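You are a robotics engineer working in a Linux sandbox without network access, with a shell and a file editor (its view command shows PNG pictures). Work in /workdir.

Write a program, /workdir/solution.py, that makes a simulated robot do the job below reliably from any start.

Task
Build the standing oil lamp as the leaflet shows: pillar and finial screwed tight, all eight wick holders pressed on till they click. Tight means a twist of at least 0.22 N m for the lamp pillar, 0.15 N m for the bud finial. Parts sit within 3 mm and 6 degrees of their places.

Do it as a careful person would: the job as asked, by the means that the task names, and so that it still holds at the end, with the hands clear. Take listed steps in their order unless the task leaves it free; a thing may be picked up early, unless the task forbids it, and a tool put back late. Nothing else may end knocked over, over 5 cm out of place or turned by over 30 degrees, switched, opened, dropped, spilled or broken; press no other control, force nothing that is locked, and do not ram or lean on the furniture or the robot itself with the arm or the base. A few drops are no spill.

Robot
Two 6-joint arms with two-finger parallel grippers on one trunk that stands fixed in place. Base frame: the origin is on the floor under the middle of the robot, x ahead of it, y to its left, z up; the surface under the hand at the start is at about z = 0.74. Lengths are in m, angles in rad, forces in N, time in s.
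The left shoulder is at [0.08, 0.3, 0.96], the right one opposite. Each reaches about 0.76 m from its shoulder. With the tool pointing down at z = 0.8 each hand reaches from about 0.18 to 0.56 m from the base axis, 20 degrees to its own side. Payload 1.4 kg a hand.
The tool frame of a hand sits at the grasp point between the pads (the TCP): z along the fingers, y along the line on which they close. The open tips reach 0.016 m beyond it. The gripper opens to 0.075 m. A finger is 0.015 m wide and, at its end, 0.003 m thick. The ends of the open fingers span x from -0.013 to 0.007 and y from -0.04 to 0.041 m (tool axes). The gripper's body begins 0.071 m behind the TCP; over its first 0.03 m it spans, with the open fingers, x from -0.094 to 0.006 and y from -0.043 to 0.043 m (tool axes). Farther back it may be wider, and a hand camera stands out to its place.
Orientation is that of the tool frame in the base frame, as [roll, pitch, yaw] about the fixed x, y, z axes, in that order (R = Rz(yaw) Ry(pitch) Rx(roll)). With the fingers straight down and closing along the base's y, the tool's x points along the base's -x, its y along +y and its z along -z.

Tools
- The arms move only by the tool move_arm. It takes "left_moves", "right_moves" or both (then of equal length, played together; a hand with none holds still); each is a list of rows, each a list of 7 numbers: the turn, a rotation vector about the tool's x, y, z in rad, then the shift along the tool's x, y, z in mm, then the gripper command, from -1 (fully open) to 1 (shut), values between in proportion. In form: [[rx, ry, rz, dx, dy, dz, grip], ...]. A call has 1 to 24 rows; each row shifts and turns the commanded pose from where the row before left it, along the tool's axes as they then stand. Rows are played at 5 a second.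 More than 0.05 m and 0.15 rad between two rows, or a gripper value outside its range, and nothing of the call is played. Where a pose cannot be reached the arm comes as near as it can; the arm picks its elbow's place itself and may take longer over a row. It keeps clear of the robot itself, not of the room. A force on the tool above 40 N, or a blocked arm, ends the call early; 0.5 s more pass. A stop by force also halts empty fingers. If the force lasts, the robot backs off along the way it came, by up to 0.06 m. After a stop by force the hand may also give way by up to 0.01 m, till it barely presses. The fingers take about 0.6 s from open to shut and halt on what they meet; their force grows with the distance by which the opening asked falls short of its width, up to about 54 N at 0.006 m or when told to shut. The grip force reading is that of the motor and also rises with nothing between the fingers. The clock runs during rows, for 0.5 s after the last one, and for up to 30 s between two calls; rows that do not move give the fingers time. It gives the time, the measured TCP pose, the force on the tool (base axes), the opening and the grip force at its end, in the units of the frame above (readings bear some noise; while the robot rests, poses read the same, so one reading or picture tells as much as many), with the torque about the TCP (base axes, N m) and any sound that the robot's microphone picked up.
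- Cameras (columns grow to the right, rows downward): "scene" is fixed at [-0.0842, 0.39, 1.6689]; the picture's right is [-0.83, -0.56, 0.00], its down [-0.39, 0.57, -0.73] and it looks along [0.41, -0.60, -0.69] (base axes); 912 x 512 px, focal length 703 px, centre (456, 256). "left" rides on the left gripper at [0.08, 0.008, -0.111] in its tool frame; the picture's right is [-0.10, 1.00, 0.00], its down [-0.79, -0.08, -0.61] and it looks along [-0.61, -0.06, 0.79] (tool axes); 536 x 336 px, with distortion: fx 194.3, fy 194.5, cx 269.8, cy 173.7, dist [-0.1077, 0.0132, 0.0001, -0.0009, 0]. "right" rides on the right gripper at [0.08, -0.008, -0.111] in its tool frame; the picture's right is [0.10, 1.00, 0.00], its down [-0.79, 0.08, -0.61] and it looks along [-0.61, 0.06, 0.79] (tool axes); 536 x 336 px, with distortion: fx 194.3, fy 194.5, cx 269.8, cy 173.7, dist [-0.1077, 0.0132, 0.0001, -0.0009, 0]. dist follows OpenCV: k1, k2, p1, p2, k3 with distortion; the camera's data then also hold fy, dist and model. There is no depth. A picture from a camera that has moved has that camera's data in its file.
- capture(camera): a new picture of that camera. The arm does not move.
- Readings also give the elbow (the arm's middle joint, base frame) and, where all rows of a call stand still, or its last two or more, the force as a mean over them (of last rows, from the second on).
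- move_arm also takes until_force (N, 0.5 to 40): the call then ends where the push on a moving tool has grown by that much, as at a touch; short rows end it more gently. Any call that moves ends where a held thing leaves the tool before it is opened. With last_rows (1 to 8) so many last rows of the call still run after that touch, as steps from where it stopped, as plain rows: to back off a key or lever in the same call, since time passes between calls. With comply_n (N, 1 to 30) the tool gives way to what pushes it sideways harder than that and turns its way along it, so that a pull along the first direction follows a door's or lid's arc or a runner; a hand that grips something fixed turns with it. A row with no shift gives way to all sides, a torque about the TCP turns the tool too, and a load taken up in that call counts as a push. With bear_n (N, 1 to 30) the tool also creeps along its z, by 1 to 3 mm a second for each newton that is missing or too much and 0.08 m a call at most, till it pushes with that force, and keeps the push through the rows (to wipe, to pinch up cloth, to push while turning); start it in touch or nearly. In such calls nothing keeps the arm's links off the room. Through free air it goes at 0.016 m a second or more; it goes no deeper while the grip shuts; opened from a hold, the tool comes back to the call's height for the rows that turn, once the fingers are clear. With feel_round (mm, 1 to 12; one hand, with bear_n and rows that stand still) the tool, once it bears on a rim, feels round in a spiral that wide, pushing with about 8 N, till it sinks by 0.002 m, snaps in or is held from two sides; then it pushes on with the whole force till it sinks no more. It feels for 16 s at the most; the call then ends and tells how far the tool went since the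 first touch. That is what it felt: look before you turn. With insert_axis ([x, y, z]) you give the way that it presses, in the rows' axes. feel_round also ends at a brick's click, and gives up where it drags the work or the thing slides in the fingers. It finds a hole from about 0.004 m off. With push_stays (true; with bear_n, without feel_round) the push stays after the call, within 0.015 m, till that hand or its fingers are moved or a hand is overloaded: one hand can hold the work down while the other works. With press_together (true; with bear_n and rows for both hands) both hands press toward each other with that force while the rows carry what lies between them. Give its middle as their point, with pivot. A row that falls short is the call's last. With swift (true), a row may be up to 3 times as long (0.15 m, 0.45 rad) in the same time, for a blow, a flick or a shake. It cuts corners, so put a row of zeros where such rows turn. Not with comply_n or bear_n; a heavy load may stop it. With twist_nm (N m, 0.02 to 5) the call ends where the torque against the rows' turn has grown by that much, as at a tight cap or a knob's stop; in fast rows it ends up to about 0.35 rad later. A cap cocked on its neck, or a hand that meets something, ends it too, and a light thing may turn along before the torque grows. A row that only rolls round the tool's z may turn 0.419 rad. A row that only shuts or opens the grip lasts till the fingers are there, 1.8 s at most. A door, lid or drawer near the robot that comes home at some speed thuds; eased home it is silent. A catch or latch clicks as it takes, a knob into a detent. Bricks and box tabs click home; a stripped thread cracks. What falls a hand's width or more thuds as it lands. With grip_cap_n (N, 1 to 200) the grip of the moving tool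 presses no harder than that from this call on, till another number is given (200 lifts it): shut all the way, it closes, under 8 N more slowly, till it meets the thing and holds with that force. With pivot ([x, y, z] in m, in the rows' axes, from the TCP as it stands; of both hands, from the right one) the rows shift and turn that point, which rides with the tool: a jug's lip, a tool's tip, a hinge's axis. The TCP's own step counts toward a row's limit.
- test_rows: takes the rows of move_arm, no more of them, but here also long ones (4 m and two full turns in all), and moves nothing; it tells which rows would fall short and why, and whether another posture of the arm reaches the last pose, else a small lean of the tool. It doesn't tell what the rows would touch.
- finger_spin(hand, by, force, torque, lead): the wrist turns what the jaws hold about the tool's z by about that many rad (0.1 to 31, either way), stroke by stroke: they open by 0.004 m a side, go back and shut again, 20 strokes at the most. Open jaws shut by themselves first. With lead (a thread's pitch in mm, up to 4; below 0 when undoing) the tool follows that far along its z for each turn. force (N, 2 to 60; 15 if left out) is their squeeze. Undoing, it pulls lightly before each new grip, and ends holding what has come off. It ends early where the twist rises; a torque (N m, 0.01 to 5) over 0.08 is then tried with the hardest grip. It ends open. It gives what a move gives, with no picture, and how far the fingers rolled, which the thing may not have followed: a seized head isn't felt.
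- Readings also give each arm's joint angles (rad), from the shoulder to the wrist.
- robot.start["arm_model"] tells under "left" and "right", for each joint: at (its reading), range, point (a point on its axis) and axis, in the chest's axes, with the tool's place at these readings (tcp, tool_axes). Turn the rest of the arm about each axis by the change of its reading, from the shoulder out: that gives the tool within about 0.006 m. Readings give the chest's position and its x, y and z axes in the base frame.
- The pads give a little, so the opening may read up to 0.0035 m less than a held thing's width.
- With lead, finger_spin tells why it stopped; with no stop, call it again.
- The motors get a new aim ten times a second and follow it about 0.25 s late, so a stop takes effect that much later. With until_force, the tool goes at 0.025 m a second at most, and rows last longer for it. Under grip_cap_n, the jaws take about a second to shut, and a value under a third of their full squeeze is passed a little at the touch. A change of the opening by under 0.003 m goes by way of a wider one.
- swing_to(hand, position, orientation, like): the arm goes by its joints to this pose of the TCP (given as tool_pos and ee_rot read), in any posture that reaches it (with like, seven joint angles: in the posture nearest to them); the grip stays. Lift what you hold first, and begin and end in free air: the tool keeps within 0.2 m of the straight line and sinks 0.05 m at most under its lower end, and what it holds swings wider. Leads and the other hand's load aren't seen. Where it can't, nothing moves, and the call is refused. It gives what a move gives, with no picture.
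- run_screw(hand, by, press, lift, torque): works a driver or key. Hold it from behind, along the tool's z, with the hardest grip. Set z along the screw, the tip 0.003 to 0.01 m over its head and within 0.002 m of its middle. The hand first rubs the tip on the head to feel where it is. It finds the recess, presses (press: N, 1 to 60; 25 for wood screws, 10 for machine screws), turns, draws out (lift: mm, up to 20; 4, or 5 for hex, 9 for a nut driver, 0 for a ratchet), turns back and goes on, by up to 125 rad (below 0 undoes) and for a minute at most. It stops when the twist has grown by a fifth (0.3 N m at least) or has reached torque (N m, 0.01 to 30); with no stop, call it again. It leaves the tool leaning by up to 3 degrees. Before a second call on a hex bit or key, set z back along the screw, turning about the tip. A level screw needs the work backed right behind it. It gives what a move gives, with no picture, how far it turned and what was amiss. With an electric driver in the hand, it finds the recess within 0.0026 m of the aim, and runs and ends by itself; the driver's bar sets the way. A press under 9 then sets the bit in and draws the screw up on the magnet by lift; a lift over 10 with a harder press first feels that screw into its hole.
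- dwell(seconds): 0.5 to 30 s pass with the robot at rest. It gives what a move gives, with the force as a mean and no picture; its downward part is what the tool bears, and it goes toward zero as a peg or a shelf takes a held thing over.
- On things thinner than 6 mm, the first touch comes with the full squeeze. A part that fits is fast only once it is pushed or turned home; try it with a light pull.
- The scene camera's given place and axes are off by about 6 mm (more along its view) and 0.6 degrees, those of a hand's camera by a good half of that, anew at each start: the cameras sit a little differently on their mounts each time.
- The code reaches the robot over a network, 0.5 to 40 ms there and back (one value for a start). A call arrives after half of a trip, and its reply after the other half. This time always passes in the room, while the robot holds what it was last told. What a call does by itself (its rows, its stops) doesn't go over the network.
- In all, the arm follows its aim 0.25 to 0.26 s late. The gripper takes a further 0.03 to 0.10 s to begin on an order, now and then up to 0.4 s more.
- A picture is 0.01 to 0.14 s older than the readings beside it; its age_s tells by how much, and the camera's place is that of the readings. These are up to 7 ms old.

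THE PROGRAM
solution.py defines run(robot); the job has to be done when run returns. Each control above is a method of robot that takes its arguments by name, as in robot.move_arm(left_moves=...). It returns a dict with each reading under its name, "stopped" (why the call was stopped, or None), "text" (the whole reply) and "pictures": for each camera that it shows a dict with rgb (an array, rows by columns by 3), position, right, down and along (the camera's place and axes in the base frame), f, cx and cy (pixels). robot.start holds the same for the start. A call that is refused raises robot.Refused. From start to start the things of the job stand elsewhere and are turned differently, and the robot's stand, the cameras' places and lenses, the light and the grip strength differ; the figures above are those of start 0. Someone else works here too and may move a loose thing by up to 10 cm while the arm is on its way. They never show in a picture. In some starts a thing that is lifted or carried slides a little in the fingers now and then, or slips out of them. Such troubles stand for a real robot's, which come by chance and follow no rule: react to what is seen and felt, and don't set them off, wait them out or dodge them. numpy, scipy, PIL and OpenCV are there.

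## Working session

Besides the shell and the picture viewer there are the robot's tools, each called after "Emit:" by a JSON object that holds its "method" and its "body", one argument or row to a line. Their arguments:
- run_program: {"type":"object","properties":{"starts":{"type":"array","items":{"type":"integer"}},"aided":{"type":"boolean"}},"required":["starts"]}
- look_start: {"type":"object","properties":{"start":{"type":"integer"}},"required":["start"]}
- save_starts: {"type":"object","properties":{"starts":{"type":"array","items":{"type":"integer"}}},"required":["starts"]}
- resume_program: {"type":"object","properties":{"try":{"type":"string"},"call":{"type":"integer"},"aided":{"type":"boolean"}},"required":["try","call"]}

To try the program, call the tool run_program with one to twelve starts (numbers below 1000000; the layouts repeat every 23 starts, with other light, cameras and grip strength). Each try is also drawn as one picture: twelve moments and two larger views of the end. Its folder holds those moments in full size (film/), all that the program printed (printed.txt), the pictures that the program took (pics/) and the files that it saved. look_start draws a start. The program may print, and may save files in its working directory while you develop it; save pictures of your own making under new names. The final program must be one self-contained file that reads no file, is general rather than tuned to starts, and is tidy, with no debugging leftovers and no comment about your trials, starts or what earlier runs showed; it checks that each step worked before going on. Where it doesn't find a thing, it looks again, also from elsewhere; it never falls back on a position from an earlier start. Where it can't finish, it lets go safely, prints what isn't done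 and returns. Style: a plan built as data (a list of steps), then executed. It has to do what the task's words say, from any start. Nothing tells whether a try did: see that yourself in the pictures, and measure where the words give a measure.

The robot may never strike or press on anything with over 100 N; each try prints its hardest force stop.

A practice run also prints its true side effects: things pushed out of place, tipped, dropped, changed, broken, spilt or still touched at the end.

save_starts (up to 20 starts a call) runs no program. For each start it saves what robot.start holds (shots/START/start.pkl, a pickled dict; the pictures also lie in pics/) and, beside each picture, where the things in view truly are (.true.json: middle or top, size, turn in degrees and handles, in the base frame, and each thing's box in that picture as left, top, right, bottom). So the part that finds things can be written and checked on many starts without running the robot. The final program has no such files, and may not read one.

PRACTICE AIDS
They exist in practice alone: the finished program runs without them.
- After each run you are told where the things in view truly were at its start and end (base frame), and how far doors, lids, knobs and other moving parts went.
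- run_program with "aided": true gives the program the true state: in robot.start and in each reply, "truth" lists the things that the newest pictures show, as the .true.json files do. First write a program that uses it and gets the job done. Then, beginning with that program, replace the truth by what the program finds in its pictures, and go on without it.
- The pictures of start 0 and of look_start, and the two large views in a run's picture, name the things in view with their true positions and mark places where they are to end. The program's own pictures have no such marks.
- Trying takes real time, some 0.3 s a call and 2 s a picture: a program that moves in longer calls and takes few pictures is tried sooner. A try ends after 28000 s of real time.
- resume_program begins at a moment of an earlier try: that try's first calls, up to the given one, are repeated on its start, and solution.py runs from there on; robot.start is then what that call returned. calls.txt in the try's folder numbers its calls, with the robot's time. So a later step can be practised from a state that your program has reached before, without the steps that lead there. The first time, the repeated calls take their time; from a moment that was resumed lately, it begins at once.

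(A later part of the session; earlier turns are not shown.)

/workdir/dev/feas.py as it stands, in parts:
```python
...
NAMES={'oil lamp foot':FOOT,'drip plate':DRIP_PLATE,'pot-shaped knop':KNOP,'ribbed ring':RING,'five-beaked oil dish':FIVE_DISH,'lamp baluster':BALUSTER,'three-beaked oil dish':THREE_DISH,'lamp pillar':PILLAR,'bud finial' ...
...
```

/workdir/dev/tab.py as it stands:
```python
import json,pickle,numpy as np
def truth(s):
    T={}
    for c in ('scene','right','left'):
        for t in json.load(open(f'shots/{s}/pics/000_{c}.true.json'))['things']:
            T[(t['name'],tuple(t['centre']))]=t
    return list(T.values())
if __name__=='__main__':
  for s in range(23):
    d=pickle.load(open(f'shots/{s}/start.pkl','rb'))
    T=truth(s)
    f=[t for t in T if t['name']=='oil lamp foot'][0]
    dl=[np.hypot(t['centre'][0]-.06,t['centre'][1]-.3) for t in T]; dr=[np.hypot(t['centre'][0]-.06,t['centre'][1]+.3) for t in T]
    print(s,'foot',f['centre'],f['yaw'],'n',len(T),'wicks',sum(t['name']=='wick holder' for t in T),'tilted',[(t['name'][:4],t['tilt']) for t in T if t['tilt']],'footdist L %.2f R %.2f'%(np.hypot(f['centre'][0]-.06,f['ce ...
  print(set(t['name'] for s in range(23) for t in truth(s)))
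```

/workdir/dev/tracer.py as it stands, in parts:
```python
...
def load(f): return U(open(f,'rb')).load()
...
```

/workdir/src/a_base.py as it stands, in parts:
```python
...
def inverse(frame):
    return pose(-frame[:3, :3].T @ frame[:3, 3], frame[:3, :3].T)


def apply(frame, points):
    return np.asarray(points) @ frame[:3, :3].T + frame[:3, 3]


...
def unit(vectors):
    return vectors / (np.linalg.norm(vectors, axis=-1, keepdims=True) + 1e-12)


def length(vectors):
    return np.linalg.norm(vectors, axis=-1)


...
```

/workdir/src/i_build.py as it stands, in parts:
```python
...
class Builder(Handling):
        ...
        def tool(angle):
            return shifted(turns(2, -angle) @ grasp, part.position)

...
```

```bash
cd /workdir; cat dev/tracer.py dev/rel.py dev/ovs.py; sed -n 345,378p src/a_base.py
```

```text
"""Development wrapper: logs, checkpoints, overlays."""
import sys,pickle,time,os,io,traceback,functools
sys.path.insert(0,'/workdir/src')
import i_build as B
from i_build import *
import f_find,h_scene,d_hand
np.set_printoptions(precision=1,suppress=True,linewidth=200)
LOG=None; R=None; DEPTH=[0]; T0=time.time()
def log(*a):
    if LOG: print('%4d %4.0f'%(R.n,time.time()-T0),' '*DEPTH[0]+' '.join(str(x) for x in a),file=LOG,flush=True)
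def fmt(x):
    if isinstance(x,Thing): return '%s@%s/%.0f'%(x.shape.name[:6],np.round(x.position*1e3,1),x.yaw/DEG)
    if isinstance(x,Shape): return x.name[:6]
    if isinstance(x,Hand): return x.side[0].upper()
    if isinstance(x,Move): return 'Move(%s %s c%.1f tilt%.0f)'%(fmt(x.hand),fmt(x.thing),x.cost,np.arccos(-x.grasp[2,2])/DEG)
    if isinstance(x,np.ndarray) and x.shape==(4,4): return 'T%s/t%.0f'%(np.round(x[:3,3]*1e3,1),np.arccos(min(1,abs(x[2,2])))/DEG)
    if isinstance(x,(float,np.floating)): return '%.4g'%x
    if isinstance(x,View): return 'v%s'%getattr(x,'n','?')
    if isinstance(x,(list,tuple)): return '['+' '.join(fmt(y) for y in x[:4])+(' ..' if len(x)>4 else '')+']'
    if isinstance(x,np.ndarray): return str(np.round(x,3)) if x.size<5 else 'arr'
    if isinstance(x,(bool,int,str,type(None))): return str(x)
    return '.'
def wrap_(cls,name,before=True,extra=None):
    f=getattr(cls,name)
    @functools.wraps(f)
    def g(self,*a,**k):
        head='%s(%s)'%(name,' '.join(map(fmt,a)))
        if before: log(head)
        DEPTH[0]+=1
        try: r=f(self,*a,**k)
        finally: DEPTH[0]-=1
        if extra or not before: log(head if not before else '/'+name,'->',fmt(r),extra(self,r,*a) if extra else '')
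        return r
    setattr(cls,name,g)
class Robot:
    def __init__(s,r,n=0): s.r,s.start,s.n,s.truth,s.Refused=r,r.start,n,r.start.get('truth'),r.Refused; s.M=open('moves.txt','w')
    def __getattr__(s,k):
        f=getattr(s.r,k)
        def g(**a):
            s.n+=1; r=f(**a); s.truth=r.get('truth',s.truth)
            if k=='move_arm':
                side=next(iter(a))[:-6]
                print(s.n,side[0],len(a[side+'_moves']),np.array(r[side+'_tool_pos'])*1e3,'F',r[side+'_wrist_force'],'T',r[side+'_wrist_torque'],'g%.1f'%(1e3*r[side+'_finger_gap']),r['stopped'] or '',r.get('heard',''),file=s.M,flush=True)
                if r['stopped'] or r.get('heard'): log('!!',r['stopped'],r.get('heard'))
            return r
        return g
def overlay(view,things,name):
    im=cv2.resize(np.uint8(view.rgb[...,::-1]),None,fx=2,fy=2,interpolation=cv2.INTER_CUBIC)
    for t in things:
        if not view.inside(view.project(t.points)).any(): continue
        p=view.project(apply(t.frame,t.shape.outline(view,t.frame)[0]))
        for u,v in np.int32(p*2+1): im[min(v,671),min(u,1071)]=(255,0,255) if t.in_hand is None else (0,0,255)
    cv2.imwrite(name,im,[cv2.IMWRITE_JPEG_QUALITY,88])
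class P(pickle.Pickler):
    def persistent_id(s,o): return o.name if isinstance(o,Shape) else 'robot' if isinstance(o,Robot) else None
class U(pickle.Unpickler):
    def persistent_load(s,i): return R if i=='robot' else next(x for x in SHAPES if x.name==i)
def save(o,f):
    with open(f,'wb') as h: P(h).dump(o)
def load(f): return U(open(f,'rb')).load()
def small(v):
    w=View.__new__(View); w.__dict__={k:x for k,x in v.__dict__.items() if k not in('edges','hand')}; w.rgb=np.uint8(v.rgb); return w
def instrument():
    for n in 'survey inspect pick put_down fetch turn_dish let_go release start_thread follow_lamp'.split(): wrap_(Builder,n)
    for n in 'next_move stroke beak_offset'.split(): wrap_(Builder,n,False)
    wrap_(Builder,'check_seat',True,lambda s,r,*a:fmt(getattr(s,'checked',None)))
    wrap_(Hand,'travel',False,lambda s,r,sp,t:'miss %s'%(s.miss(t)/np.repeat((DEG,MM),3)))
    wrap_(Hand,'settle',False,lambda s,r,t,*a:'miss %s'%(s.miss(t)/np.repeat((DEG,MM),3)))
    wrap_(Hand,'lower',False,lambda s,r,t,*a:'miss %s F%s %s'%(s.miss(t)/np.repeat((DEG,MM),3),s.reply[s.side+'_wrist_force'],s.sounds))
    wrap_(Hand,'shut',False,lambda s,r:'gap %.1f'%(s.gap*1e3))
    pic=Hand.picture
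    def picture(s):
        v=pic(s); v.n=R.n; return v
    Hand.picture=picture
    wrap_(Builder,'look',False,lambda s,v,h:'m%s slack%s'%(getattr(v,'matches',None),v.slack/DEG*10))
    F=f_find.fit
    def fit_(things,views,*a,**k):
        old=things[0].frame; m=things[0].middle; r=F(things,views,*a,**k)
        if len(things)==1 or things[0].shape.beaks or a[0][0]==0: log('fit',fmt(things[0]),len(things),fmt(views),'share %.2f'%r,'d',(things[0].middle-m)*1e3,'r',rotvec(things[0].frame@inverse(old))/DEG); return r
    h_scene.fit=B.fit=fit_
    def shot(name):
        f=getattr(Builder,name)
        def g(s,*a,**k):
            pre=[(t.shape,t.frame,t.in_hand) for t in s.others()+[h.load for h in s.hands if h.load]]
            r=f(s,*a,**k); views=[x for x in a if isinstance(x,(View,list))][0]; views=views if isinstance(views,list) else [views]
            things=s.others()+[h.load for h in s.hands if h.load]
            for v in views:
                overlay(v,things,'ov/%d.jpg'%v.n); save((small(v),pre,[(t.shape,t.frame,t.in_hand) for t in things],R.truth),'ov/%d.pkl'%v.n)
            return r
        setattr(Builder,name,g)
    for n in('fit_loose','fit_held','fit_lamp'): shot(n)
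    wrap_(Builder,'look_at_lamp',False,lambda s,v,h:'off %s'%((apply(v.offset,s.lamp[-1].middle)-s.lamp[-1].middle)*1e3))
def run(robot,resume=None,last=99,attempts=1):
    global LOG,R
    LOG=open('log.txt','w'); R=Robot(robot); os.makedirs('ov',exist_ok=True); instrument(); first=0
    if resume:
        first,R.n,b=load(resume)
        for h in b.hands: h.__dict__.setdefault('offset',np.eye(4))
    else: b=Builder(R)
    for k,(name,action,*args) in enumerate(PLAN[:last]):
        if k<first: continue
        if k: save((k,R.n,b),'ck%d.pkl'%k)
        log('=====',k,name); save(R.truth,'truth%d.pkl'%k)
        for attempt in range(attempts):
            try:
                if attempt: b.let_go(); b.survey()
                getattr(b,action.__name__)(*args); break
            except Trouble as e:
                log('TROUBLE',e); print(k,name,'TROUBLE',e,'call',R.n); save((k,R.n,b),'fail.pkl')
            except Exception:
                log(traceback.format_exc()); print(traceback.format_exc()[-900:]); return
        else: return
    save((last,R.n,b),'ck%d.pkl'%min(last,len(PLAN))); save(R.truth,'truth_end.pkl'); print('done',R.n,'calls %.0f s'%(time.time()-T0))
import sys,glob; sys.path.insert(0,'/workdir/dev')
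from tracer import *
from feas import NAMES
for run in sys.argv[1:]:
  for n in sorted(int(f.split('/')[-1][:-4]) for f in glob.glob(f'runs/{run}/ov/*.pkl')):
    v,before,after,truth=load(f'runs/{run}/ov/{n}.pkl'); s,f,h=after[-1]
    if h is None or abs(inverse(v.tool)@f-h).max()>.004 or not truth: continue
    foot=[F for S,F,_ in after if S is FOOT][0][:3,3]
    if length((f[:3,3]-foot)[:2])>.06: continue
    tf=[t for t in truth if t["name"] in NAMES and NAMES[t['name']] in(FOOT,DRIP_PLATE,KNOP,PILLAR,RING) and t['foot_top_z'][0]<.85 and length(np.array(t['centre'][:2])-foot[:2])<.04 and NAMES[t['name']] is not s]
    th=[t for t in truth if NAMES.get(t["name"]) is s]
    if not tf or not th or s.beaks: continue
    c=np.mean([t['centre'][:2] for t in tf],0); mine=apply(f,UP*s.height/2)-foot
    t=min(th,key=lambda t:length(np.array(t['centre'])-np.r_[c,.74]-mine)); true=np.array(t['centre'])-np.r_[c,.74]
    ray=unit(f[:3,3]-v.eye); out=unit(ray*(1,1,0)); e=(mine-true)*1e3
    print(run[:3],n,s.name[:5],'err',e,'out %.1f across %.1f'%(e@out,e@np.cross(UP,out)),'ray %.0f'%(np.arccos(-ray[2])/DEG),'tilt true',t['tilt'],'mine %.1f'%(np.arccos(min(1,f[2,2]))/DEG))
import sys; sys.path.insert(0,'/workdir/dev')
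from tracer import *
from crop import virt
def tile(run,n,name,half=.085,size=420,draw=True,pre=False):
    v,before,after,truth=load(f'/workdir/runs/{run}/ov/{n}.pkl'); v.rgb=np.float32(v.rgb)
    T=[Thing(s,f) for s,f,h in (before if pre else after)]
    c=[t for t in T if t.shape.name.startswith(name)]; c=min(c,key=lambda t:length(t.middle-v.eye)).middle
    z=unit(c-v.eye); x=unit(np.cross(z,UP)); y=np.cross(z,x); d=length(c-v.eye); k=2*half/size
    g=(np.arange(size)-size/2+.5)*k; im=np.uint8(sample(v.rgb,v.project(c+g[None,:,None]*x+g[:,None,None]*y)))[...,::-1].copy()
    for t in T if draw else ():
        if length(t.middle-c)>.2: continue
        p=apply(t.frame,t.shape.outline(v,t.frame)[0]); dep=f_find.depth_image(v,[o for o in T if o is not t])
        p=p[sample(dep,v.project(p))>length(p-v.eye)-.007]-v.eye; p=p*(d/(p@z))[:,None]
        for a,b in np.int32(np.c_[p@x,p@y]/k+size/2):
            if 0<=a<size and 0<=b<size: im[b,a]=(255,0,0)
    cv2.putText(im,str(n),(3,14),0,.5,(255,255,255)); return im
if __name__=='__main__':
    run,name,half=sys.argv[1],sys.argv[2],float(sys.argv[3]); ims=[tile(run,n,name,half) for n in sys.argv[4:]]
    while len(ims)%3: ims.append(0*ims[0])
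    cv2.imwrite('/workdir/view/t.png',np.vstack([np.hstack(ims[i:i+3]) for i in range(0,len(ims),3)]))
    def points(cls, cells):
        xy = cls.ORIGIN + np.asarray(cells) * cls.CELL
        return np.concatenate([xy, np.full(xy.shape[:-1] + (1,), TABLE_Z)], -1)

    @classmethod
    def grain(cls, view):
        """The view's band-passed table grain seen from straight above, and the weight of each cell."""
        coarse = cls.points(np.moveaxis(np.mgrid[1.5:cls.SHAPE[0]:4, 1.5:cls.SHAPE[1]:4], 0, -1))
        pixels = cv2.resize(view.project(coarse).astype(np.float32), cls.SHAPE[::-1])
        distance = length(coarse - view.eye)
        sharp = np.clip(1.25 - distance ** 1.5 / np.sqrt(view.eye[2] - TABLE_Z) / view.focal[0] / (3.2 * MM), 0, 1)
        clear = cv2.erode(view.table.astype(np.uint8), np.ones((7, 7)), borderValue=0).astype(np.float32)
        weight = (cv2.remap(clear, pixels, None, cv2.INTER_LINEAR) > 0.99) * cv2.resize(
            sharp.astype(np.float32), cls.SHAPE[::-1])
        mask = (weight > 0).astype(np.float32)
        shade = cv2.remap(blur(np.log(view.rgb.sum(2) + 9), 0.5), pixels, None, cv2.INTER_LINEAR) * mask
        fine, broad = (blur(shade, sigma) / (blur(mask, sigma) + 1e-6) for sigma in (1.0, 3.2))
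        return np.clip(fine - broad, -0.015, 0.015) * mask, weight

    @classmethod
    def match(cls, first, second, reach):
        """Table points in the first grain picture, the same in the second, and how sure each pair is."""
        (a, mask_a), (b, mask_b) = [np.float32([image, weight > 0]) for image, weight in (first, second)]
        half, steps = cls.HALF_PATCH, int(np.ceil(reach / cls.CELL)) + 1
        edge = half + steps
        cover = cv2.blur(mask_a * mask_b, (2 * half + 1,) * 2)[edge:-edge:cls.STRIDE, edge:-edge:cls.STRIDE]
        found = []
        for i, j in np.argwhere(cover > 0.4) * cls.STRIDE + edge:
            patch = np.s_[i - half:i + half + 1, j - half:j + half + 1]
            window = np.s_[i - edge:i + edge + 1, j - edge:j + edge + 1]
            cross, own, other, area = (cv2.matchTemplate(big, small, cv2.TM_CCORR) for big, small in (
                (b[window], a[patch]), (mask_b[window], a[patch] ** 2),
                (b[window] ** 2, mask_a[patch]), (mask_b[window], mask_a[patch])))
            score = cross / np.sqrt(np.maximum(own * other, 1e-10)) * (area > 0.25 * a[patch].size)
```

View /workdir/start0/pics/000_scene.png

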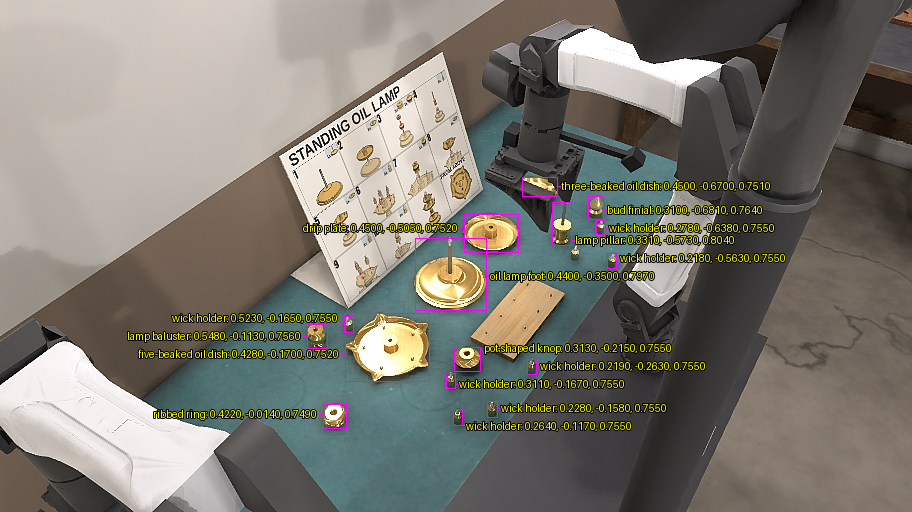

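```bash
cd /workdir; ls runs/018_start15 | head -50; cat runs/018_start15/printed.txt | tail; grep -n "=====\|TROUBLE\|check_seat ->" runs/018_start15/log.txt | cut -c1-150
```

```text
calls.txt
ck1.pkl
ck10.pkl
ck11.pkl
ck12.pkl
ck13.pkl
ck14.pkl
ck15.pkl
ck16.pkl
ck17.pkl
ck18.pkl
ck19.pkl
ck2.pkl
ck20.pkl
ck21.pkl
ck3.pkl
ck4.pkl
ck5.pkl
ck6.pkl
ck7.pkl
ck8.pkl
ck9.pkl
film
film.png
log.txt
moves.txt
ov
pics
printed.txt
solution.py
truth0.pkl
truth1.pkl
truth10.pkl
truth11.pkl
truth12.pkl
truth13.pkl
truth14.pkl
truth15.pkl
truth16.pkl
truth17.pkl
truth18.pkl
truth19.pkl
truth2.pkl
truth20.pkl
truth3.pkl
truth4.pkl
truth5.pkl
truth6.pkl
truth7.pkl
truth8.pkl
done 1490 calls 2895 s
1:   0    0 ===== 0 find the foot
55:  50  314 ===== 1 slide the drip plate on
93: 111  394 /check_seat -> None [0.6956 -0.0002913]
94: 111  394 ===== 2 slide the knop on
131: 169  469 /check_seat -> None [0.4959 0.0001009]
132: 169  469 ===== 3 slide the ribbed ring on
169: 221  543 /check_seat -> None [0.524 -0.0009579]
170: 221  543 ===== 4 start the pillar
207: 270  606 /check_seat -> None [0.735 -0.0004278]
208: 270  606 ===== 5 screw the pillar tight
299: 465 1064 /check_seat -> None [0.616 -0.0005053]
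300: 465 1064 ===== 6 slide the five-beaked dish on
338: 530 1168 /check_seat -> None [0.6842 -0.001622]
339: 530 1169 ===== 7 press holder 1 on the five-beaked dish
380: 588 1255 /check_seat -> None [0.4597 0.003203]
381: 588 1255 ===== 8 press holder 2 on the five-beaked dish
422: 646 1348 /check_seat -> None [0.3153 0.002228]
423: 646 1348 ===== 9 press holder 3 on the five-beaked dish
463: 695 1415 /check_seat -> None [0.6879 0.002334]
464: 695 1415 ===== 10 press holder 4 on the five-beaked dish
504: 743 1490 /check_seat -> None [0.6479 0.001812]
505: 743 1490 ===== 11 press holder 5 on the five-beaked dish
572: 836 1646 /check_seat -> None [0.4914 0.002178]
573: 836 1646 ===== 12 slide the baluster on
613: 898 1756 /check_seat -> None [0.6017 8.356e-05]
614: 898 1756 ===== 13 slide the three-beaked dish on
654: 954 1834 /check_seat -> None [0.6505 -0.0007805]
655: 954 1834 ===== 14 press holder 1 on the three-beaked dish
697:1009 1902 /check_seat -> None [0.6139 0.00277]
698:1009 1902 ===== 15 press holder 2 on the three-beaked dish
750:1079 2019 /check_seat -> None [0.5533 0.0015]
751:1079 2019 ===== 16 press holder 3 on the three-beaked dish
820:1168 2216 /check_seat -> None [0.4953 0.001755]
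821:1168 2216 ===== 17 bring the beaks in line
830:1173 2224 ===== 18 start the finial
872:1226 2291 /check_seat -> None [0.5323 -0.0008392]
873:1226 2291 ===== 19 screw the finial tight
1042:1488 2893 /check_seat -> None [0.4477 -0.0002096]
1043:1488 2893 ===== 20 take the hands away
```

View /workdir/runs/018_start15/film.png

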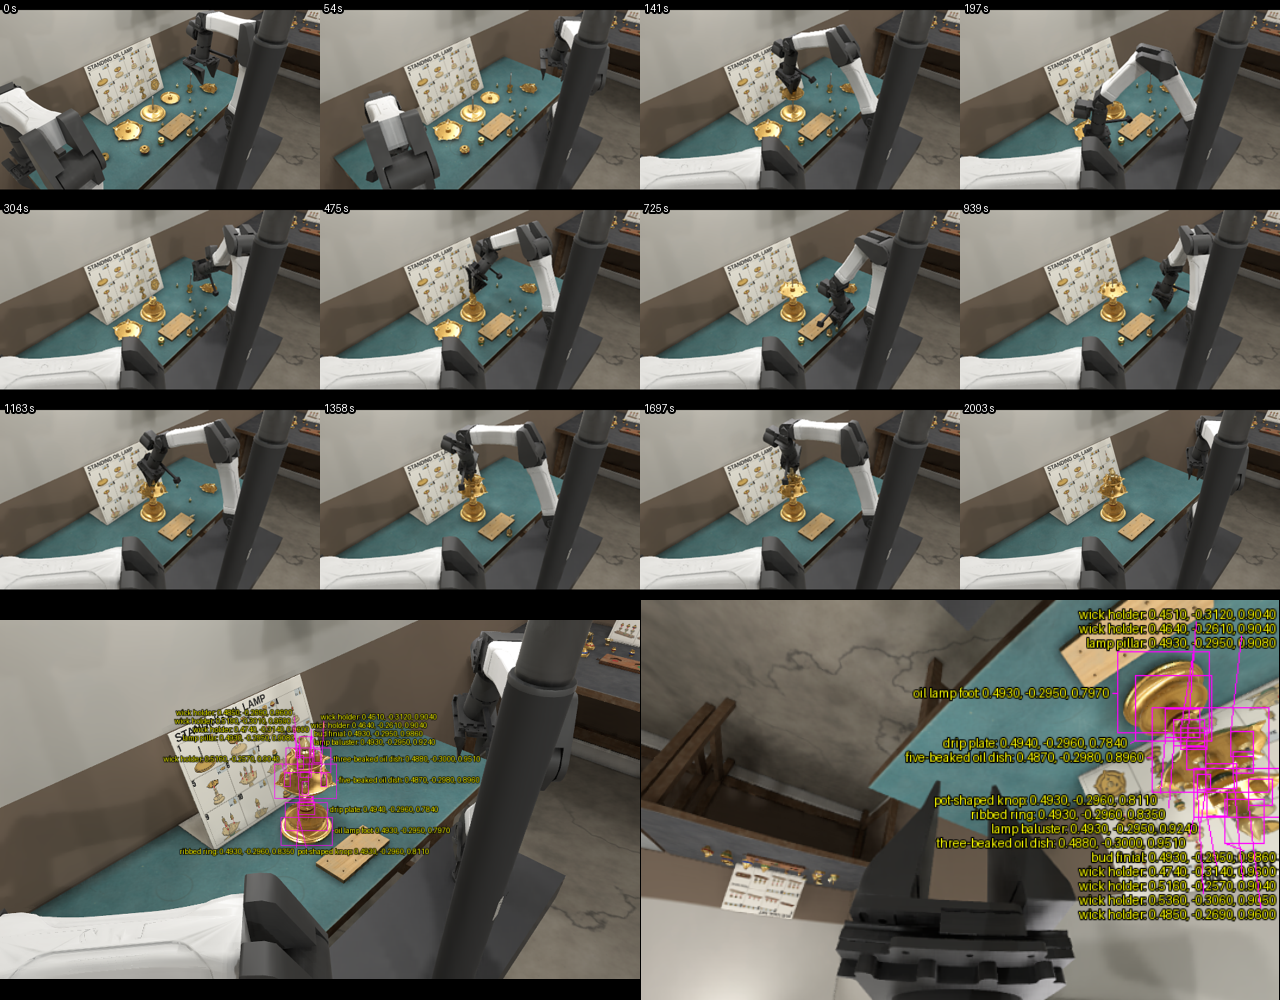

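```bash
cd /workdir; sed -n 55,93p runs/018_start15/log.txt | cut -c1-200; sed -n 170,215p runs/018_start15/log.txt | cut -c1-200; ls runs/018_start15/film
```

```text
  50  314 ===== 1 slide the drip plate on
  50  315 fetch(drip p . [R])
  50  316  next_move([drip p@[ 507.  -432.5  740. ]/0] . [R]) -> [Move(R drip p@[ 507.  -432.5  740. ]/0 c1.4 tilt10) True] 
  50  316  inspect(R drip p@[ 507.  -432.5  740. ]/0)
  51  318   travel(. T[ 495.3 -411.   835. ]/t45) -> None miss [ 0.  -1.8  0.9  9.  -1.5  7.8]
  52  319   look(R) -> v52 m39 slack[-1.6  0.   0.8  1.8  1.   0.7]
  53  321   travel(. T[ 497.3 -432.2  838. ]/t35) -> None miss [-0.5 -2.2  0.9  9.  -1.9  9.8]
  54  322   look(R) -> v54 m24 slack[ 0.4  0.2  0.3  0.6 -0.7  0.2]
  54  322   fit drip p@[ 508.4 -433.6  739.9]/-0 1 [v52 v54] share 0.90 d [ 1.4 -1.1 -0.1] r [ 0. -0. -0.]
  54  323  next_move([drip p@[ 508.4 -433.6  739.9]/-0] . [R]) -> [Move(R drip p@[ 508.4 -433.6  739.9]/-0 c1.4 tilt10) True] 
  54  323  pick(Move(R drip p@[ 508.4 -433.6  739.9]/-0 c1.4 tilt10))
  57  328    settle(T[ 507.4 -434.7  802.3]/t10 0.002) -> None miss [-0.2  0.   0.6 -1.5  0.3  0.5]
  58  329   travel(. T[ 507.4 -434.7  794.3]/t10) -> None miss [-0.2 -0.1  0.7 -0.3  0.2 -3.2]
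  59  330   look(R) -> v59 m31 slack[-0.3 -0.3  0.   1.   0.2  0.8]
  59  330   fit drip p@[ 508.6 -433.9  739.8]/0 1 [v59] share 0.84 d [ 0.2 -0.3 -0.1] r [-0.  0.  0.]
  62  332   settle(T[ 507.5 -435.1  788.2]/t10 0.0015) -> None miss [-0.2 -0.1  0.2  0.2 -0.7  0.2]
  69  338   lower(T[ 507.5 -435.1  764.2]/t10 0.01) -> 0.0009677 miss [-0.2 -0.2  0.4  0.2  0.7 -1. ] F[-2.8, 0.3, 0.4] 
  70  339   shut() -> None gap 24.1
  72  342   look(R) -> v72 m23 slack[-0.   0.5  0.7  0.6  1.  -0.4]
  72  342   fit drip p@[ 505.7 -433.1  759.5]/-0 1 [v72] share 0.78 d [-0.3 -0.2 -0.4] r [ 0.  0. -0.]
  72  342   fit drip p@[ 505.6 -433.3  759.2]/-0 1 [v72] share 0.80 d [-0.4 -0.4 -0.8] r [-0.1  0.   0. ]
  78  354  settle(T[ 492.1 -280.1  901.6]/t10 0.002) -> None miss [-0.1 -0.3 -0.1  1.   0.6  0.6]
  79  355 travel(. T[ 492.1 -280.1  893.6]/t10) -> None miss [-0.1 -0.4 -0.2  2.1  0.2 -0.5]
  80  356  look(R) -> v80 m95 slack[ 0.5  1.   1.2  0.4 -1.  -1.6]
  80  356  fit drip p@[ 490.2 -279.3  867.5]/-48 1 [v80] share 0.70 d [ 0.1  0.1 -0.3] r [-0.   0.5  0. ]
  80  356  fit drip p@[ 490.4 -279.2  866.6]/-48 1 [v80] share 0.82 d [ 0.4  0.2 -1.2] r [-0.1  1.   0. ]
  80  356  fit foot@[ 490.8 -281.4  740. ]/0 1 [v80] share 0.78 d [-2.7 -1.3  0. ] r [-0.  0.  0.]
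  80  356  fit foot@[ 490.8 -281.4  740.1]/-0 1 [v80] share 0.78 d [-0.  -0.   0.1] r [ 0.  0. -0.]
  80  356 look_at_lamp(R) -> v80 off [ 0.   0.  -0.1]
  82  359 settle(T[ 488.8 -281.7  890.7]/t11) -> None miss [-0.  -0.3 -0.   0.2 -0.  -0.4]
  94  374 lower(T[ 488.8 -281.7  870.7]/t11 0.013 0.004 0.003 0.002) -> -0.00269 miss [-0.   0.   0.  -0.1 -0.2  2.7] F[0.8, -0.3, -2.8] 
 107  389 lower(T[ 488.8 -281.7  798.7]/t11 0.1 0.004 0.004 0.006) -> -0.002535 miss [ 0.   0.3  0.1  0.5 -0.8  2.5] F[0.2, -0.4, 0.7] 
 107  389 release(R)
 109  391 check_seat(R drip p@[ 490.8 -281.4  772. ]/-48)
 111  394   look(R) -> v111 m112 slack[ 0.7  0.6  0.6 -0.5 -0.3 -1.5]
 111  394   fit foot@[ 490.6 -281.2  740. ]/0 2 [v111] share 0.74 d [-0.2  0.1 -0. ] r [-0. -0.  0.]
 111  394  look_at_lamp(R) -> v111 off [-0.  -0.   0.2]
 111  394  fit drip p@[ 490.6 -281.2  771.7]/-48 1 [v111] share 0.70 d [ 0.  -0.  -0.3] r [-0. -0. -0.]
 111  394 /check_seat -> None [0.6956 -0.0002913]
 221  543 ===== 4 start the pillar
 221  543 fetch(pillar . [R L])
 221  544  next_move([pillar@[ 474.5 -562.5  740. ]/0] . [R L]) -> [Move(R pillar@[ 474.5 -562.5  740. ]/0 c0.2 tilt20) True] 
 221  544  inspect(R pillar@[ 474.5 -562.5  740. ]/0)
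 222  547   travel(. T[ 455.4 -526.1  859. ]/t55) -> None miss [-0.9 -1.9 -0.9  7.3 -1.9 10.1]
 223  548   look(R) -> v223 m64 slack[-0.1 -0.1  0.3  0.8  0.6 -0.6]
 224  550   travel(. T[ 435.3 -550.3  859. ]/t55) -> None miss [-1.3 -1.7  0.9  7.8 -3.7  9.6]
 225  551   look(R) -> v225 m58 slack[ 0.2  0.3 -0.1 -0.1  0.4  1.1]
 225  551   fit pillar@[ 473.8 -562.3  739.6]/-0 1 [v223 v225] share 0.69 d [-0.7  0.2 -0.4] r [-0.  0. -0.]
 225  552  next_move([pillar@[ 473.8 -562.3  739.6]/-0] . [R L]) -> [Move(R pillar@[ 473.8 -562.3  739.6]/-0 c0.2 tilt20) True] 
 225  552  pick(Move(R pillar@[ 473.8 -562.3  739.6]/-0 c0.2 tilt20))
 229  557    settle(T[ 462.3 -553.9  909.1]/t20 0.002) -> None miss [-0.   0.2 -0.4  0.6 -0.2  0.9]
 230  558   travel(. T[ 471.3 -560.5  846. ]/t20) -> None miss [-0.1  0.1 -0.2  3.3 -1.4 -5.4]
 231  559   look(R) -> v231 m100 slack[-0.3 -0.4  0.   0.7 -0.6  0. ]
 231  559   fit pillar@[ 474.5 -562.5  739.5]/-0 1 [v231] share 0.71 d [ 0.8 -0.2 -0.1] r [-0.  0.  0.]
 234  562   settle(T[ 472.1 -560.7  840. ]/t20 0.0015) -> None miss [-0.2  0.  -0.2  0.7 -0.2 -0. ]
 242  567   lower(T[ 472.1 -560.7  816. ]/t20 0.01) -> -0.0007756 miss [-0.2  0.1 -0.3 -0.7 -0.2  0.8] F[0.3, -0.3, 1.6] 
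 243  568   shut() -> None gap 4.9
 245  570   look(R) -> v245 m114 slack[-2.1  1.2  1.2  0.4 -1.1 -0.6]
 245  570   fit pillar@[ 472.6 -561.4  761. ]/0 1 [v245] share 0.66 d [ 0.1 -0.1 -0. ] r [-0.1 -0.2 -0. ]
 245  570   fit pillar@[ 474.8 -562.6  757.5]/0 1 [v245] share 0.86 d [ 1.4 -0.9 -3.5] r [-0.4 -0.9 -0. ]
 249  577  settle(T[ 486.7 -281.2  955. ]/t19 0.002) -> None miss [-0.1 -0.3  0.1  1.   0.2  1.5]
 250  578 travel(. T[ 486.7 -281.2  947. ]/t19) -> None miss [-0.1 -0.5  0.2  3.1 -0.2  0.6]
 251  579  look(R) -> v251 m136 slack[-1.1  0.7  0.9  0.4  0.1  0.1]
 251  579  fit pillar@[ 485.9 -281.2  866.5]/36 1 [v251] share 0.72 d [-0.  -0.1 -0.1] r [-0.   0.2  0. ]
 251  579  fit pillar@[ 486.4 -281.2  865.4]/36 1 [v251] share 0.75 d [ 1.4 -0.  -1.3] r [-0.  1.  0.]
 251  579  fit foot@[ 490.5 -281.3  740. ]/0 4 [v251] share 0.68 d [-0.1 -0.2 -0. ] r [ 0.  0. -0.]
 251  580 look_at_lamp(R) -> v251 off [-0.1  0.1  0. ]
 256  584 settle(T[ 486.6 -281.3  943.1]/t19) -> None miss [-0.1 -0.2  0.1  0.3 -0.6 -0.4]
 265  595 lower(T[ 486.6 -281.3  929.1]/t19 0.007 0.004 0.003 0.002) -> -0.003582 miss [-0.1  0.2  0.3 -1.9  0.3  3.6] F[0.9, 0.5, -0.7] 
 265  595 start_thread(R T[ 486.6 -281.3  928.1]/t19 [ 0.5 -0.3  0.8])
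 266  600 release(R)
 268  603 check_seat(R pillar@[ 490.5 -281.3  849. ]/36)
 270  606   look(R) -> v270 m59 slack[-0.8  0.1  0.4  0.8 -0.2  0.1]
 270  606   fit foot@[ 491.2 -280.6  740. ]/0 5 [v270] share 0.67 d [ 0.7  0.7 -0. ] r [-0.  0.  0.]
 270  606  look_at_lamp(R) -> v270 off [-0.  -0.2  0. ]
 270  606  fit pillar@[ 491.2 -280.6  848.6]/36 1 [v270] share 0.73 d [ 0.   0.  -0.4] r [ 0. -0.  0.]
 270  606 /check_seat -> None [0.735 -0.0004278]
 270  606 ===== 5 screw the pillar tight
 270  606 stroke(pillar@[ 491.2 -280.6  849. ]/36 [0.0386 0.0344]) -> [R T[-2.  -6.1 45. ]/t45 2.513] 
 275  613  settle(T[ 480.5 -313.5  922.2]/t45 0.002) -> None miss [ 0.3 -0.2 -0.1  1.9  0.3  0.7]
 276  614 travel(. T[ 489.2 -286.6  894. ]/t45) -> None miss [ 0.1  1.  -0.4 -0.3 -1.5 -5.1]
 277  615  look(R) -> v277 m28 slack[ 0.2 -0.1 -0.3 -0.6 -0.5 -0.4]
 277  615  fit foot@[ 490.7 -281.2  740. ]/0 5 [v277] share 0.57 d [-0.5 -0.6 -0. ] r [-0.  0. -0.]
 277  615 look_at_lamp(R) -> v277 off [ 0.  -0.   0.4]
 282  619 settle(T[ 488.7 -287.3  894. ]/t45) -> None miss [-0.1  0.1 -0.1  1.1 -0.4  1.8]
00_0s.png
01_54s.png
02_141s.png
03_197s.png
04_304s.png
05_475s.png
06_725s.png
07_939s.png
08_1163s.png
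09_1358s.png
10_1697s.png
11_2003s.png
```

```bash
cd /workdir; cat > dev/rel2.py <<'E'
import sys,glob; sys.path.insert(0,'/workdir/dev')
from tracer import *
from feas import NAMES
def truepos(t): return np.array(t['centre'])
for run in sys.argv[1:]:
  raw=None; last=None; k=0
  for n in sorted(int(f.split('/')[-1][:-4]) for f in glob.glob(f'runs/{run}/ov/*.pkl')):
    v,before,after,truth=load(f'runs/{run}/ov/{n}.pkl'); s,f,h=after[-1]
    if h is None or abs(inverse(v.tool)@f-h).max()>.004 or not truth: raw=None; continue
    foot=[F for S,F,_ in after if S is FOOT][0][:3,3]
    if raw is None or last is not s: raw=before[-1][2]; last=s; k=0
    if length((f[:3,3]-foot)[:2])>.06: continue
    k+=1
    if k>1: continue
    tf=[t for t in truth if t["name"] in NAMES and NAMES[t['name']] in(FOOT,) and t['foot_top_z'][0]<.85 and length(np.array(t['centre'][:2])-foot[:2])<.04 and NAMES[t['name']] is not s]
    th=[t for t in truth if NAMES.get(t["name"]) is s]
    if not tf or not th or s.beaks: continue
    c=np.mean([t['centre'][:2] for t in tf],0)
    off=getattr(v,'offset',np.eye(4))
    ray=unit(f[:3,3]-v.eye); out=unit(ray*(1,1,0)); txt=''
    for F in (off@f,off@v.tool@raw,v.tool@raw):
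        mine=apply(F,UP*s.height/2)-foot
        t=min(th,key=lambda t:length(np.array(t['centre'])-np.r_[c,.74]-mine)); true=np.array(t['centre'])-np.r_[c,.74]
        e=(mine-true)*1e3; txt+='| out %5.1f acr %5.1f up %5.1f ray %5.1f '%(e@out,e@np.cross(UP,out),e[2],e@ray)
    print(run[4:].replace('start',''),'%4d'%n,s.name[:5].ljust(5),'ray %.0f'%(np.arccos(-ray[2])/DEG),txt,'tilt',t['tilt'])
E
OMP_NUM_THREADS=1 python dev/rel2.py 018_start15 018_start1 018_start2 018_start4 018_start9 018_start13 018_start19 018_start7
```

```text
15   80 drip  ray 40 | out  -0.1 acr   0.2 up  -1.5 ray   1.1 | out  -0.1 acr  -0.1 up   0.1 ray  -0.1 | out  -0.1 acr  -0.1 up   0.2 ray  -0.2  tilt 1
15  139 knop  ray 39 | out   1.7 acr  -0.0 up  -3.4 ray   3.7 | out   0.6 acr  -0.0 up  -1.1 ray   1.2 | out   0.6 acr  -0.1 up  -1.0 ray   1.2  tilt 1
15  198 ribbe ray 45 | out   0.9 acr   0.8 up  -2.5 ray   2.4 | out   0.2 acr   0.4 up  -0.5 ray   0.5 | out   0.3 acr   0.5 up  -0.4 ray   0.5  tilt 0
15  251 pilla ray 36 | out   2.0 acr  -0.2 up  -3.4 ray   4.0 | out   0.4 acr  -0.0 up   0.2 ray   0.1 | out   0.6 acr  -0.2 up   0.2 ray   0.3  tilt 2
15  561 wick  ray 48 | out   2.0 acr   1.8 up  -0.5 ray   1.8 | out   3.4 acr   1.4 up   1.0 ray   1.9 | out   4.2 acr   1.6 up   0.3 ray   2.9  tilt 2
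15  617 wick  ray 48 | out   2.1 acr  -0.7 up  -0.3 ray   1.8 | out   2.0 acr  -0.9 up   0.8 ray   1.0 | out   2.2 acr  -1.0 up   0.5 ray   1.3  tilt 3
15  674 wick  ray 45 | out   3.3 acr -57.0 up  18.3 ray -10.5 | out   3.4 acr -57.4 up  19.6 ray -11.4 | out   3.4 acr -57.2 up  19.5 ray -11.3  tilt 1
15  724 wick  ray 42 | out   0.5 acr  -1.0 up  -1.5 ray   1.5 | out   0.7 acr  -1.3 up  -0.3 ray   0.7 | out   0.9 acr  -1.0 up  -0.7 ray   1.1  tilt 4
15  815 wick  ray 37 | out   1.8 acr  -0.7 up  -1.5 ray   2.3 | out   1.8 acr  -1.0 up  -0.4 ray   1.4 | out   1.8 acr  -1.0 up  -0.4 ray   1.4  tilt 4
15  868 balus ray 54 | out   3.0 acr   0.6 up  -2.3 ray   3.7 | out   0.6 acr   0.5 up  -0.2 ray   0.6 | out   0.6 acr   0.5 up  -0.2 ray   0.6  tilt 1
15  985 wick  ray 50 | out   1.0 acr   1.1 up  -1.0 ray   1.4 | out   1.0 acr   0.8 up   0.2 ray   0.6 | out   1.3 acr   1.1 up  -0.7 ray   1.4  tilt 1
15 1038 wick  ray 64 | out  -1.9 acr  -0.1 up  -0.3 ray  -1.6 | out  -2.0 acr  -0.4 up   1.0 ray  -2.3 | out  -1.7 acr  -0.2 up   0.6 ray  -1.8  tilt 1
15 1150 wick  ray 53 | out   1.6 acr  -0.7 up  -1.5 ray   2.2 | out   1.7 acr  -1.0 up   0.1 ray   1.3 | out   1.5 acr  -1.2 up  -0.1 ray   1.3  tilt 3
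15 1205 finia ray 62 | out   1.9 acr   0.7 up  -1.5 ray   2.4 | out  -0.4 acr   0.7 up   0.5 ray  -0.6 | out  -0.1 acr   0.5 up   0.2 ray  -0.2  tilt 0
1  136 drip  ray 74 | out  -2.0 acr   1.0 up  -1.0 ray  -1.6 | out  -5.0 acr   1.9 up   1.5 ray  -5.3 | out  -5.0 acr   2.0 up   1.6 ray  -5.3  tilt 0
1  212 knop  ray 57 | out   1.5 acr   0.4 up  -1.8 ray   2.3 | out  -0.3 acr   1.6 up  -0.8 ray   0.1 | out  -0.1 acr   1.7 up  -0.8 ray   0.3  tilt 3
1  271 ribbe ray 64 | out  -0.8 acr   0.8 up  -0.3 ray  -0.6 | out  -1.8 acr   1.5 up  -0.5 ray  -1.4 | out  -1.7 acr   1.4 up  -0.9 ray  -1.1  tilt 1
1  337 pilla ray 53 | out   1.5 acr  -0.4 up  -2.7 ray   2.9 | out   0.5 acr   1.0 up   0.9 ray  -0.1 | out   0.4 acr   0.8 up   0.9 ray  -0.2  tilt 2
2   80 drip  ray 43 | out   2.0 acr  -0.8 up  -1.3 ray   2.3 | out   2.0 acr  -1.3 up  -0.4 ray   1.6 | out   2.0 acr  -1.3 up  -0.4 ray   1.6  tilt 2
2  140 knop  ray 38 | out   2.5 acr   0.1 up  -4.3 ray   4.9 | out   1.1 acr  -1.3 up  -0.4 ray   0.9 | out   1.3 acr  -1.2 up  -0.4 ray   1.1  tilt 3
2  192 ribbe ray 32 | out  -0.6 acr  -0.3 up  -1.3 ray   0.8 | out   0.8 acr  -1.0 up  -1.8 ray   1.9 | out   0.7 acr  -0.9 up  -1.7 ray   1.9  tilt 0
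2  245 pilla ray 38 | out  -0.6 acr  -0.5 up  -1.4 ray   0.8 | out  -1.5 acr  -1.4 up   0.0 ray  -0.9 | out  -1.2 acr  -1.2 up   0.0 ray  -0.8  tilt 1
2  519 wick  ray 23 | out  -1.3 acr   0.5 up  -0.3 ray  -0.3 | out   0.3 acr  -0.9 up  -1.2 ray   1.2 | out   0.2 acr  -0.8 up  -1.7 ray   1.6  tilt 1
2  574 wick  ray 49 | out  -0.3 acr  -2.0 up  -0.7 ray   0.2 | out   0.5 acr  -3.0 up  -0.6 ray   0.8 | out   0.5 acr  -3.1 up  -1.6 ray   1.5  tilt 1
2  623 wick  ray 51 | out  -0.2 acr  -2.2 up   0.4 ray  -0.4 | out   1.7 acr  -3.2 up   0.8 ray   0.8 | out   1.7 acr  -3.1 up  -0.7 ray   1.7  tilt 1
2  670 wick  ray 56 | out  -0.1 acr   0.4 up  -0.2 ray   0.0 | out   1.0 acr  -0.6 up  -0.5 ray   1.1 | out   1.4 acr  -0.1 up  -0.8 ray   1.6  tilt 2
2  721 wick  ray 54 | out -28.3 acr -43.4 up  23.3 ray -36.6 | out -28.5 acr -44.4 up  23.6 ray -37.0 | out -28.4 acr -44.2 up  23.2 ray -36.7  tilt 3
2  771 balus ray 45 | out   1.5 acr  -0.1 up  -2.7 ray   3.0 | out   2.4 acr  -1.5 up  -0.4 ray   2.0 | out   2.7 acr  -1.4 up  -0.6 ray   2.3  tilt 1
2  886 wick  ray 45 | out  -0.6 acr  -1.2 up   0.3 ray  -0.6 | out  -0.7 acr  -1.5 up   0.2 ray  -0.6 | out  -0.5 acr  -1.4 up  -0.6 ray   0.1  tilt 1
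2  981 wick  ray 64 | out   0.8 acr   0.1 up  -1.1 ray   1.2 | out   2.0 acr  -0.5 up  -0.8 ray   2.1 | out   1.9 acr  -0.6 up  -1.0 ray   2.2  tilt 1
4   81 drip  ray 41 | out   3.3 acr  -0.6 up  -1.7 ray   3.4 | out   4.3 acr  -1.0 up   1.0 ray   2.1 | out   4.4 acr  -1.0 up   1.0 ray   2.0  tilt 2
4  140 knop  ray 39 | out   2.6 acr   0.9 up  -5.2 ray   5.7 | out   1.5 acr   0.2 up  -1.7 ray   2.2 | out   1.7 acr   0.2 up  -1.7 ray   2.4  tilt 0
4  196 ribbe ray 33 | out   1.3 acr   0.0 up  -4.6 ray   4.6 | out   1.1 acr  -0.7 up  -1.3 ray   1.7 | out   1.2 acr  -0.5 up  -1.3 ray   1.8  tilt 1
4  251 pilla ray 37 | out   7.4 acr   5.4 up  22.5 ray -13.4 | out   7.3 acr   5.5 up  22.4 ray -13.4 | out   7.3 acr   5.4 up  22.4 ray -13.4  tilt 7
9  157 drip  ray 71 | out   1.5 acr  -0.2 up  -0.7 ray   1.6 | out  -1.9 acr  -0.3 up   2.5 ray  -2.6 | out  -1.9 acr  -0.3 up   2.4 ray  -2.5  tilt 0
9  220 knop  ray 56 | out   2.5 acr  -0.2 up  -2.3 ray   3.3 | out   1.9 acr  -0.9 up  -1.2 ray   2.2 | out   1.9 acr  -0.8 up  -1.2 ray   2.3  tilt 3
9  269 ribbe ray 53 | out   2.9 acr   0.1 up  -2.7 ray   4.0 | out   0.9 acr  -0.5 up  -0.4 ray   0.9 | out   1.1 acr  -0.5 up  -0.4 ray   1.1  tilt 2
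9  324 pilla ray 53 | out   0.9 acr  -0.2 up  -2.6 ray   2.3 | out   0.6 acr  -1.0 up  -0.3 ray   0.6 | out   0.5 acr  -1.2 up  -0.3 ray   0.5  tilt 2
9  745 wick  ray 77 | out   5.9 acr   0.4 up  -2.7 ray   6.4 | out   6.0 acr   0.1 up  -2.4 ray   6.4 | out   6.2 acr   0.1 up  -2.6 ray   6.6  tilt 0
9 1094 wick  ray 65 | out   5.8 acr   0.5 up  -4.4 ray   7.1 | out   5.8 acr   0.3 up  -3.0 ray   6.5 | out   6.1 acr   0.2 up  -3.4 ray   7.0  tilt 2
9 1495 wick  ray 72 | out   4.3 acr   1.1 up  -2.7 ray   5.0 | out   4.4 acr   0.9 up  -2.3 ray   4.9 | out   4.9 acr   0.9 up  -2.6 ray   5.5  tilt 1
13   80 drip  ray 71 | out   2.4 acr  -0.3 up  -1.0 ray   2.6 | out   1.1 acr  -0.4 up  -0.8 ray   1.3 | out   1.1 acr  -0.5 up  -0.9 ray   1.4  tilt 0
13  142 knop  ray 48 | out   4.7 acr   0.1 up  -0.6 ray   3.9 | out   2.2 acr  -0.8 up   0.9 ray   1.0 | out   2.1 acr  -0.8 up   1.0 ray   0.9  tilt 1
13  258 ribbe ray 50 | out  -0.3 acr  -0.2 up  -1.0 ray   0.5 | out  -2.4 acr  -0.9 up  -1.0 ray  -1.2 | out  -2.3 acr  -0.7 up  -1.0 ray  -1.1  tilt 0
13  311 pilla ray 57 | out   2.9 acr  -0.2 up  -2.5 ray   3.8 | out   0.8 acr  -0.7 up  -2.7 ray   2.1 | out   1.0 acr  -0.5 up  -2.9 ray   2.4  tilt 2
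13  627 wick  ray 75 | out   3.0 acr  -0.0 up  -0.8 ray   3.1 | out   1.5 acr  -0.2 up  -1.5 ray   1.8 | out   2.4 acr   0.1 up  -2.5 ray   2.9  tilt 1
13  792 wick  ray 75 | out   5.1 acr  -0.9 up  -1.0 ray   5.1 | out   3.6 acr  -1.1 up  -2.3 ray   4.1 | out   4.1 acr  -1.0 up  -3.2 ray   4.8  tilt 0
13 1157 wick  ray 75 | out   2.1 acr  -0.5 up  -1.8 ray   2.5 | out   0.8 acr  -0.6 up  -2.8 ray   1.5 | out   1.6 acr  -0.4 up  -3.4 ray   2.4  tilt 0
13 1489 wick  ray 79 | out   1.7 acr  -0.4 up  -0.3 ray   1.8 | out   0.2 acr  -0.4 up  -1.8 ray   0.5 | out   1.2 acr  -0.1 up  -2.7 ray   1.7  tilt 0
19   84 drip  ray 49 | out   0.5 acr   0.6 up  -0.9 ray   1.0 | out  -0.2 acr   1.5 up   0.7 ray  -0.6 | out  -0.1 acr   1.4 up   0.7 ray  -0.6  tilt 1
19  148 knop  ray 45 | out   0.4 acr  -0.2 up  -1.4 ray   1.3 | out   0.6 acr  -0.4 up  -1.0 ray   1.2 | out   0.6 acr  -0.3 up  -0.9 ray   1.0  tilt 1
```

```bash
cd /workdir; sed -n 60,64p runs/018_start7/calls.txt | cut -c1-400; grep -n "lower\|TROUBLE\|settle" runs/018_start7/log.txt | cut -c1-170 | head -30; cat dev/lay.py; sed -n 1,20p dev/feas.py
```

```text
60 119.1 s move_arm
61 120.2 s move_arm
62 120.3 s capture
63 121.7 s move_arm
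64 122.9 s move_arm
66:  60  309    settle(T[608.2  90.5 808.3]/t30 0.002) -> None miss [-0.   0.   0.2 -0.9 -0.3 -0.8]
70:  62  311 TROUBLE the drip plate is not where it was
134: 119  436    settle(T[649.2  25.  806.2]/t45 0.002) -> None miss [ 0.1  0.  -0.3 -0.1 -0.2 -0.3]
138: 124  441   settle(T[657.2  24.2 785.1]/t45 0.0015) -> None miss [ 0.   0.1 -0.2 -0.3  0.1 -1. ]
139: 128  444   lower(T[657.2  24.2 761.1]/t45 0.01) -> 0.01332 miss [  0.2   0.6  -0.2  -3.5   1.7 -13.3] F[-5.0, 3.0, 0.4] 
140: 128  444 TROUBLE the fingers met something
204: 189  568    settle(T[649.   25.2 806.3]/t45 0.002) -> None miss [-0.1 -0.3 -0.2  0.9 -1.7  4.1]
208: 195  574   settle(T[658.6  24.5 785.1]/t45 0.0015) -> None miss [-0.1 -0.  -0.1 -0.4  0.7  1. ]
209: 200  579   lower(T[658.6  24.5 761.1]/t45 0.01) -> 0.01349 miss [  0.4   0.6  -0.1  -2.7   1.2 -13.5] F[-4.7, 3.4, 1.4] 
210: 200  579 TROUBLE the fingers met something
import cv2,numpy as np
from tab import truth
ims=[]
for s in range(24):
    im=np.full((330,300,3),255,np.uint8)
    if s<23:
        P=lambda x,y:(int(170-y*200),int(260-x*280*200/280))
        P=lambda x,y:(int(130-y*200),int(230-x*240*200/240))
        for y in (.3,-.3):
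            cv2.circle(im,P(.06,y),5,(0,0,0),-1)
            cv2.circle(im,P(.06,y),int(.55*200),(200,200,200),1)
        for t in truth(s):
            c={'wick':(0,0,255) if not t['tilt'] else (255,0,255),'oil ':(0,0,0),'five':(255,0,0),'thre':(0,160,0),'drip':(0,160,255)}.get(t['name'][:4],(120,60,0))
            cv2.circle(im,P(*t['centre'][:2]),max(2,int(t['size'][0]*100)),c,1)
        cv2.putText(im,str(s),(5,20),0,.6,(0,0,0),1)
    ims.append(im[40:260])
cv2.imwrite('view/lay.png',np.vstack([np.hstack(ims[i:i+5]+[ims[-1]]*(5-len(ims[i:i+5]))) for i in range(0,24,5)]))
import sys,pickle,time; sys.path.insert(0,'/workdir/src'); sys.path.insert(0,'/workdir/dev')
from c_room import *
from tab import truth
NAMES={'oil lamp foot':FOOT,'drip plate':DRIP_PLATE,'pot-shaped knop':KNOP,'ribbed ring':RING,'five-beaked oil dish':FIVE_DISH,'lamp baluster':BALUSTER,'three-beaked oil dish':THREE_DISH,'lamp pillar':PILLAR,'bud finial':FINIAL,'wick holder':HOLDER}
SEAT={FOOT:0,DRIP_PLATE:32,KNOP:56,RING:86,PILLAR:104,FIVE_DISH:144,BALUSTER:168,THREE_DISH:200,FINIAL:222}
def layout(s):
    T=[]
    for t in truth(s):
        sh=NAMES[t['name']]; c=np.r_[t['centre'][:2],t['foot_top_z'][0]]; y=(t['yaw']+270)*DEG
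        if sh is FIVE_DISH: c=c+along(y)*-.0073
        if sh is THREE_DISH: c=c+along(y)*-.007
        T.append((sh,pose(c,rot([0,0,y]))))
    f=[F for sh,F in T if sh is FOOT][0][:3,3]; a=45*DEG if s in(1,7,9,13,18,19,20) else 0
    R=pose(f,rot([0,0,a])); u,v=grid(np.arange(-.185,.186,.012),np.arange(0,1.01,.04))
    leaf=apply(R,np.c_[.115+.10*v,u,.286*v]); u,v=grid(np.arange(-.042,.043,.006),np.arange(-.09,.091,.006))
    return T,f,np.vstack([leaf,apply(R,np.c_[u-.147,v,0*u+.012])])
def rate(m,tools,lifts,gap,pts):
    Q=[m.postures(raised(tools,l)) for l in lifts]; mg=np.min([x[1] for x in Q],0); room=np.full(len(tools),-1.)
    ok=mg>3*DEG
    for q,_ in Q:
```

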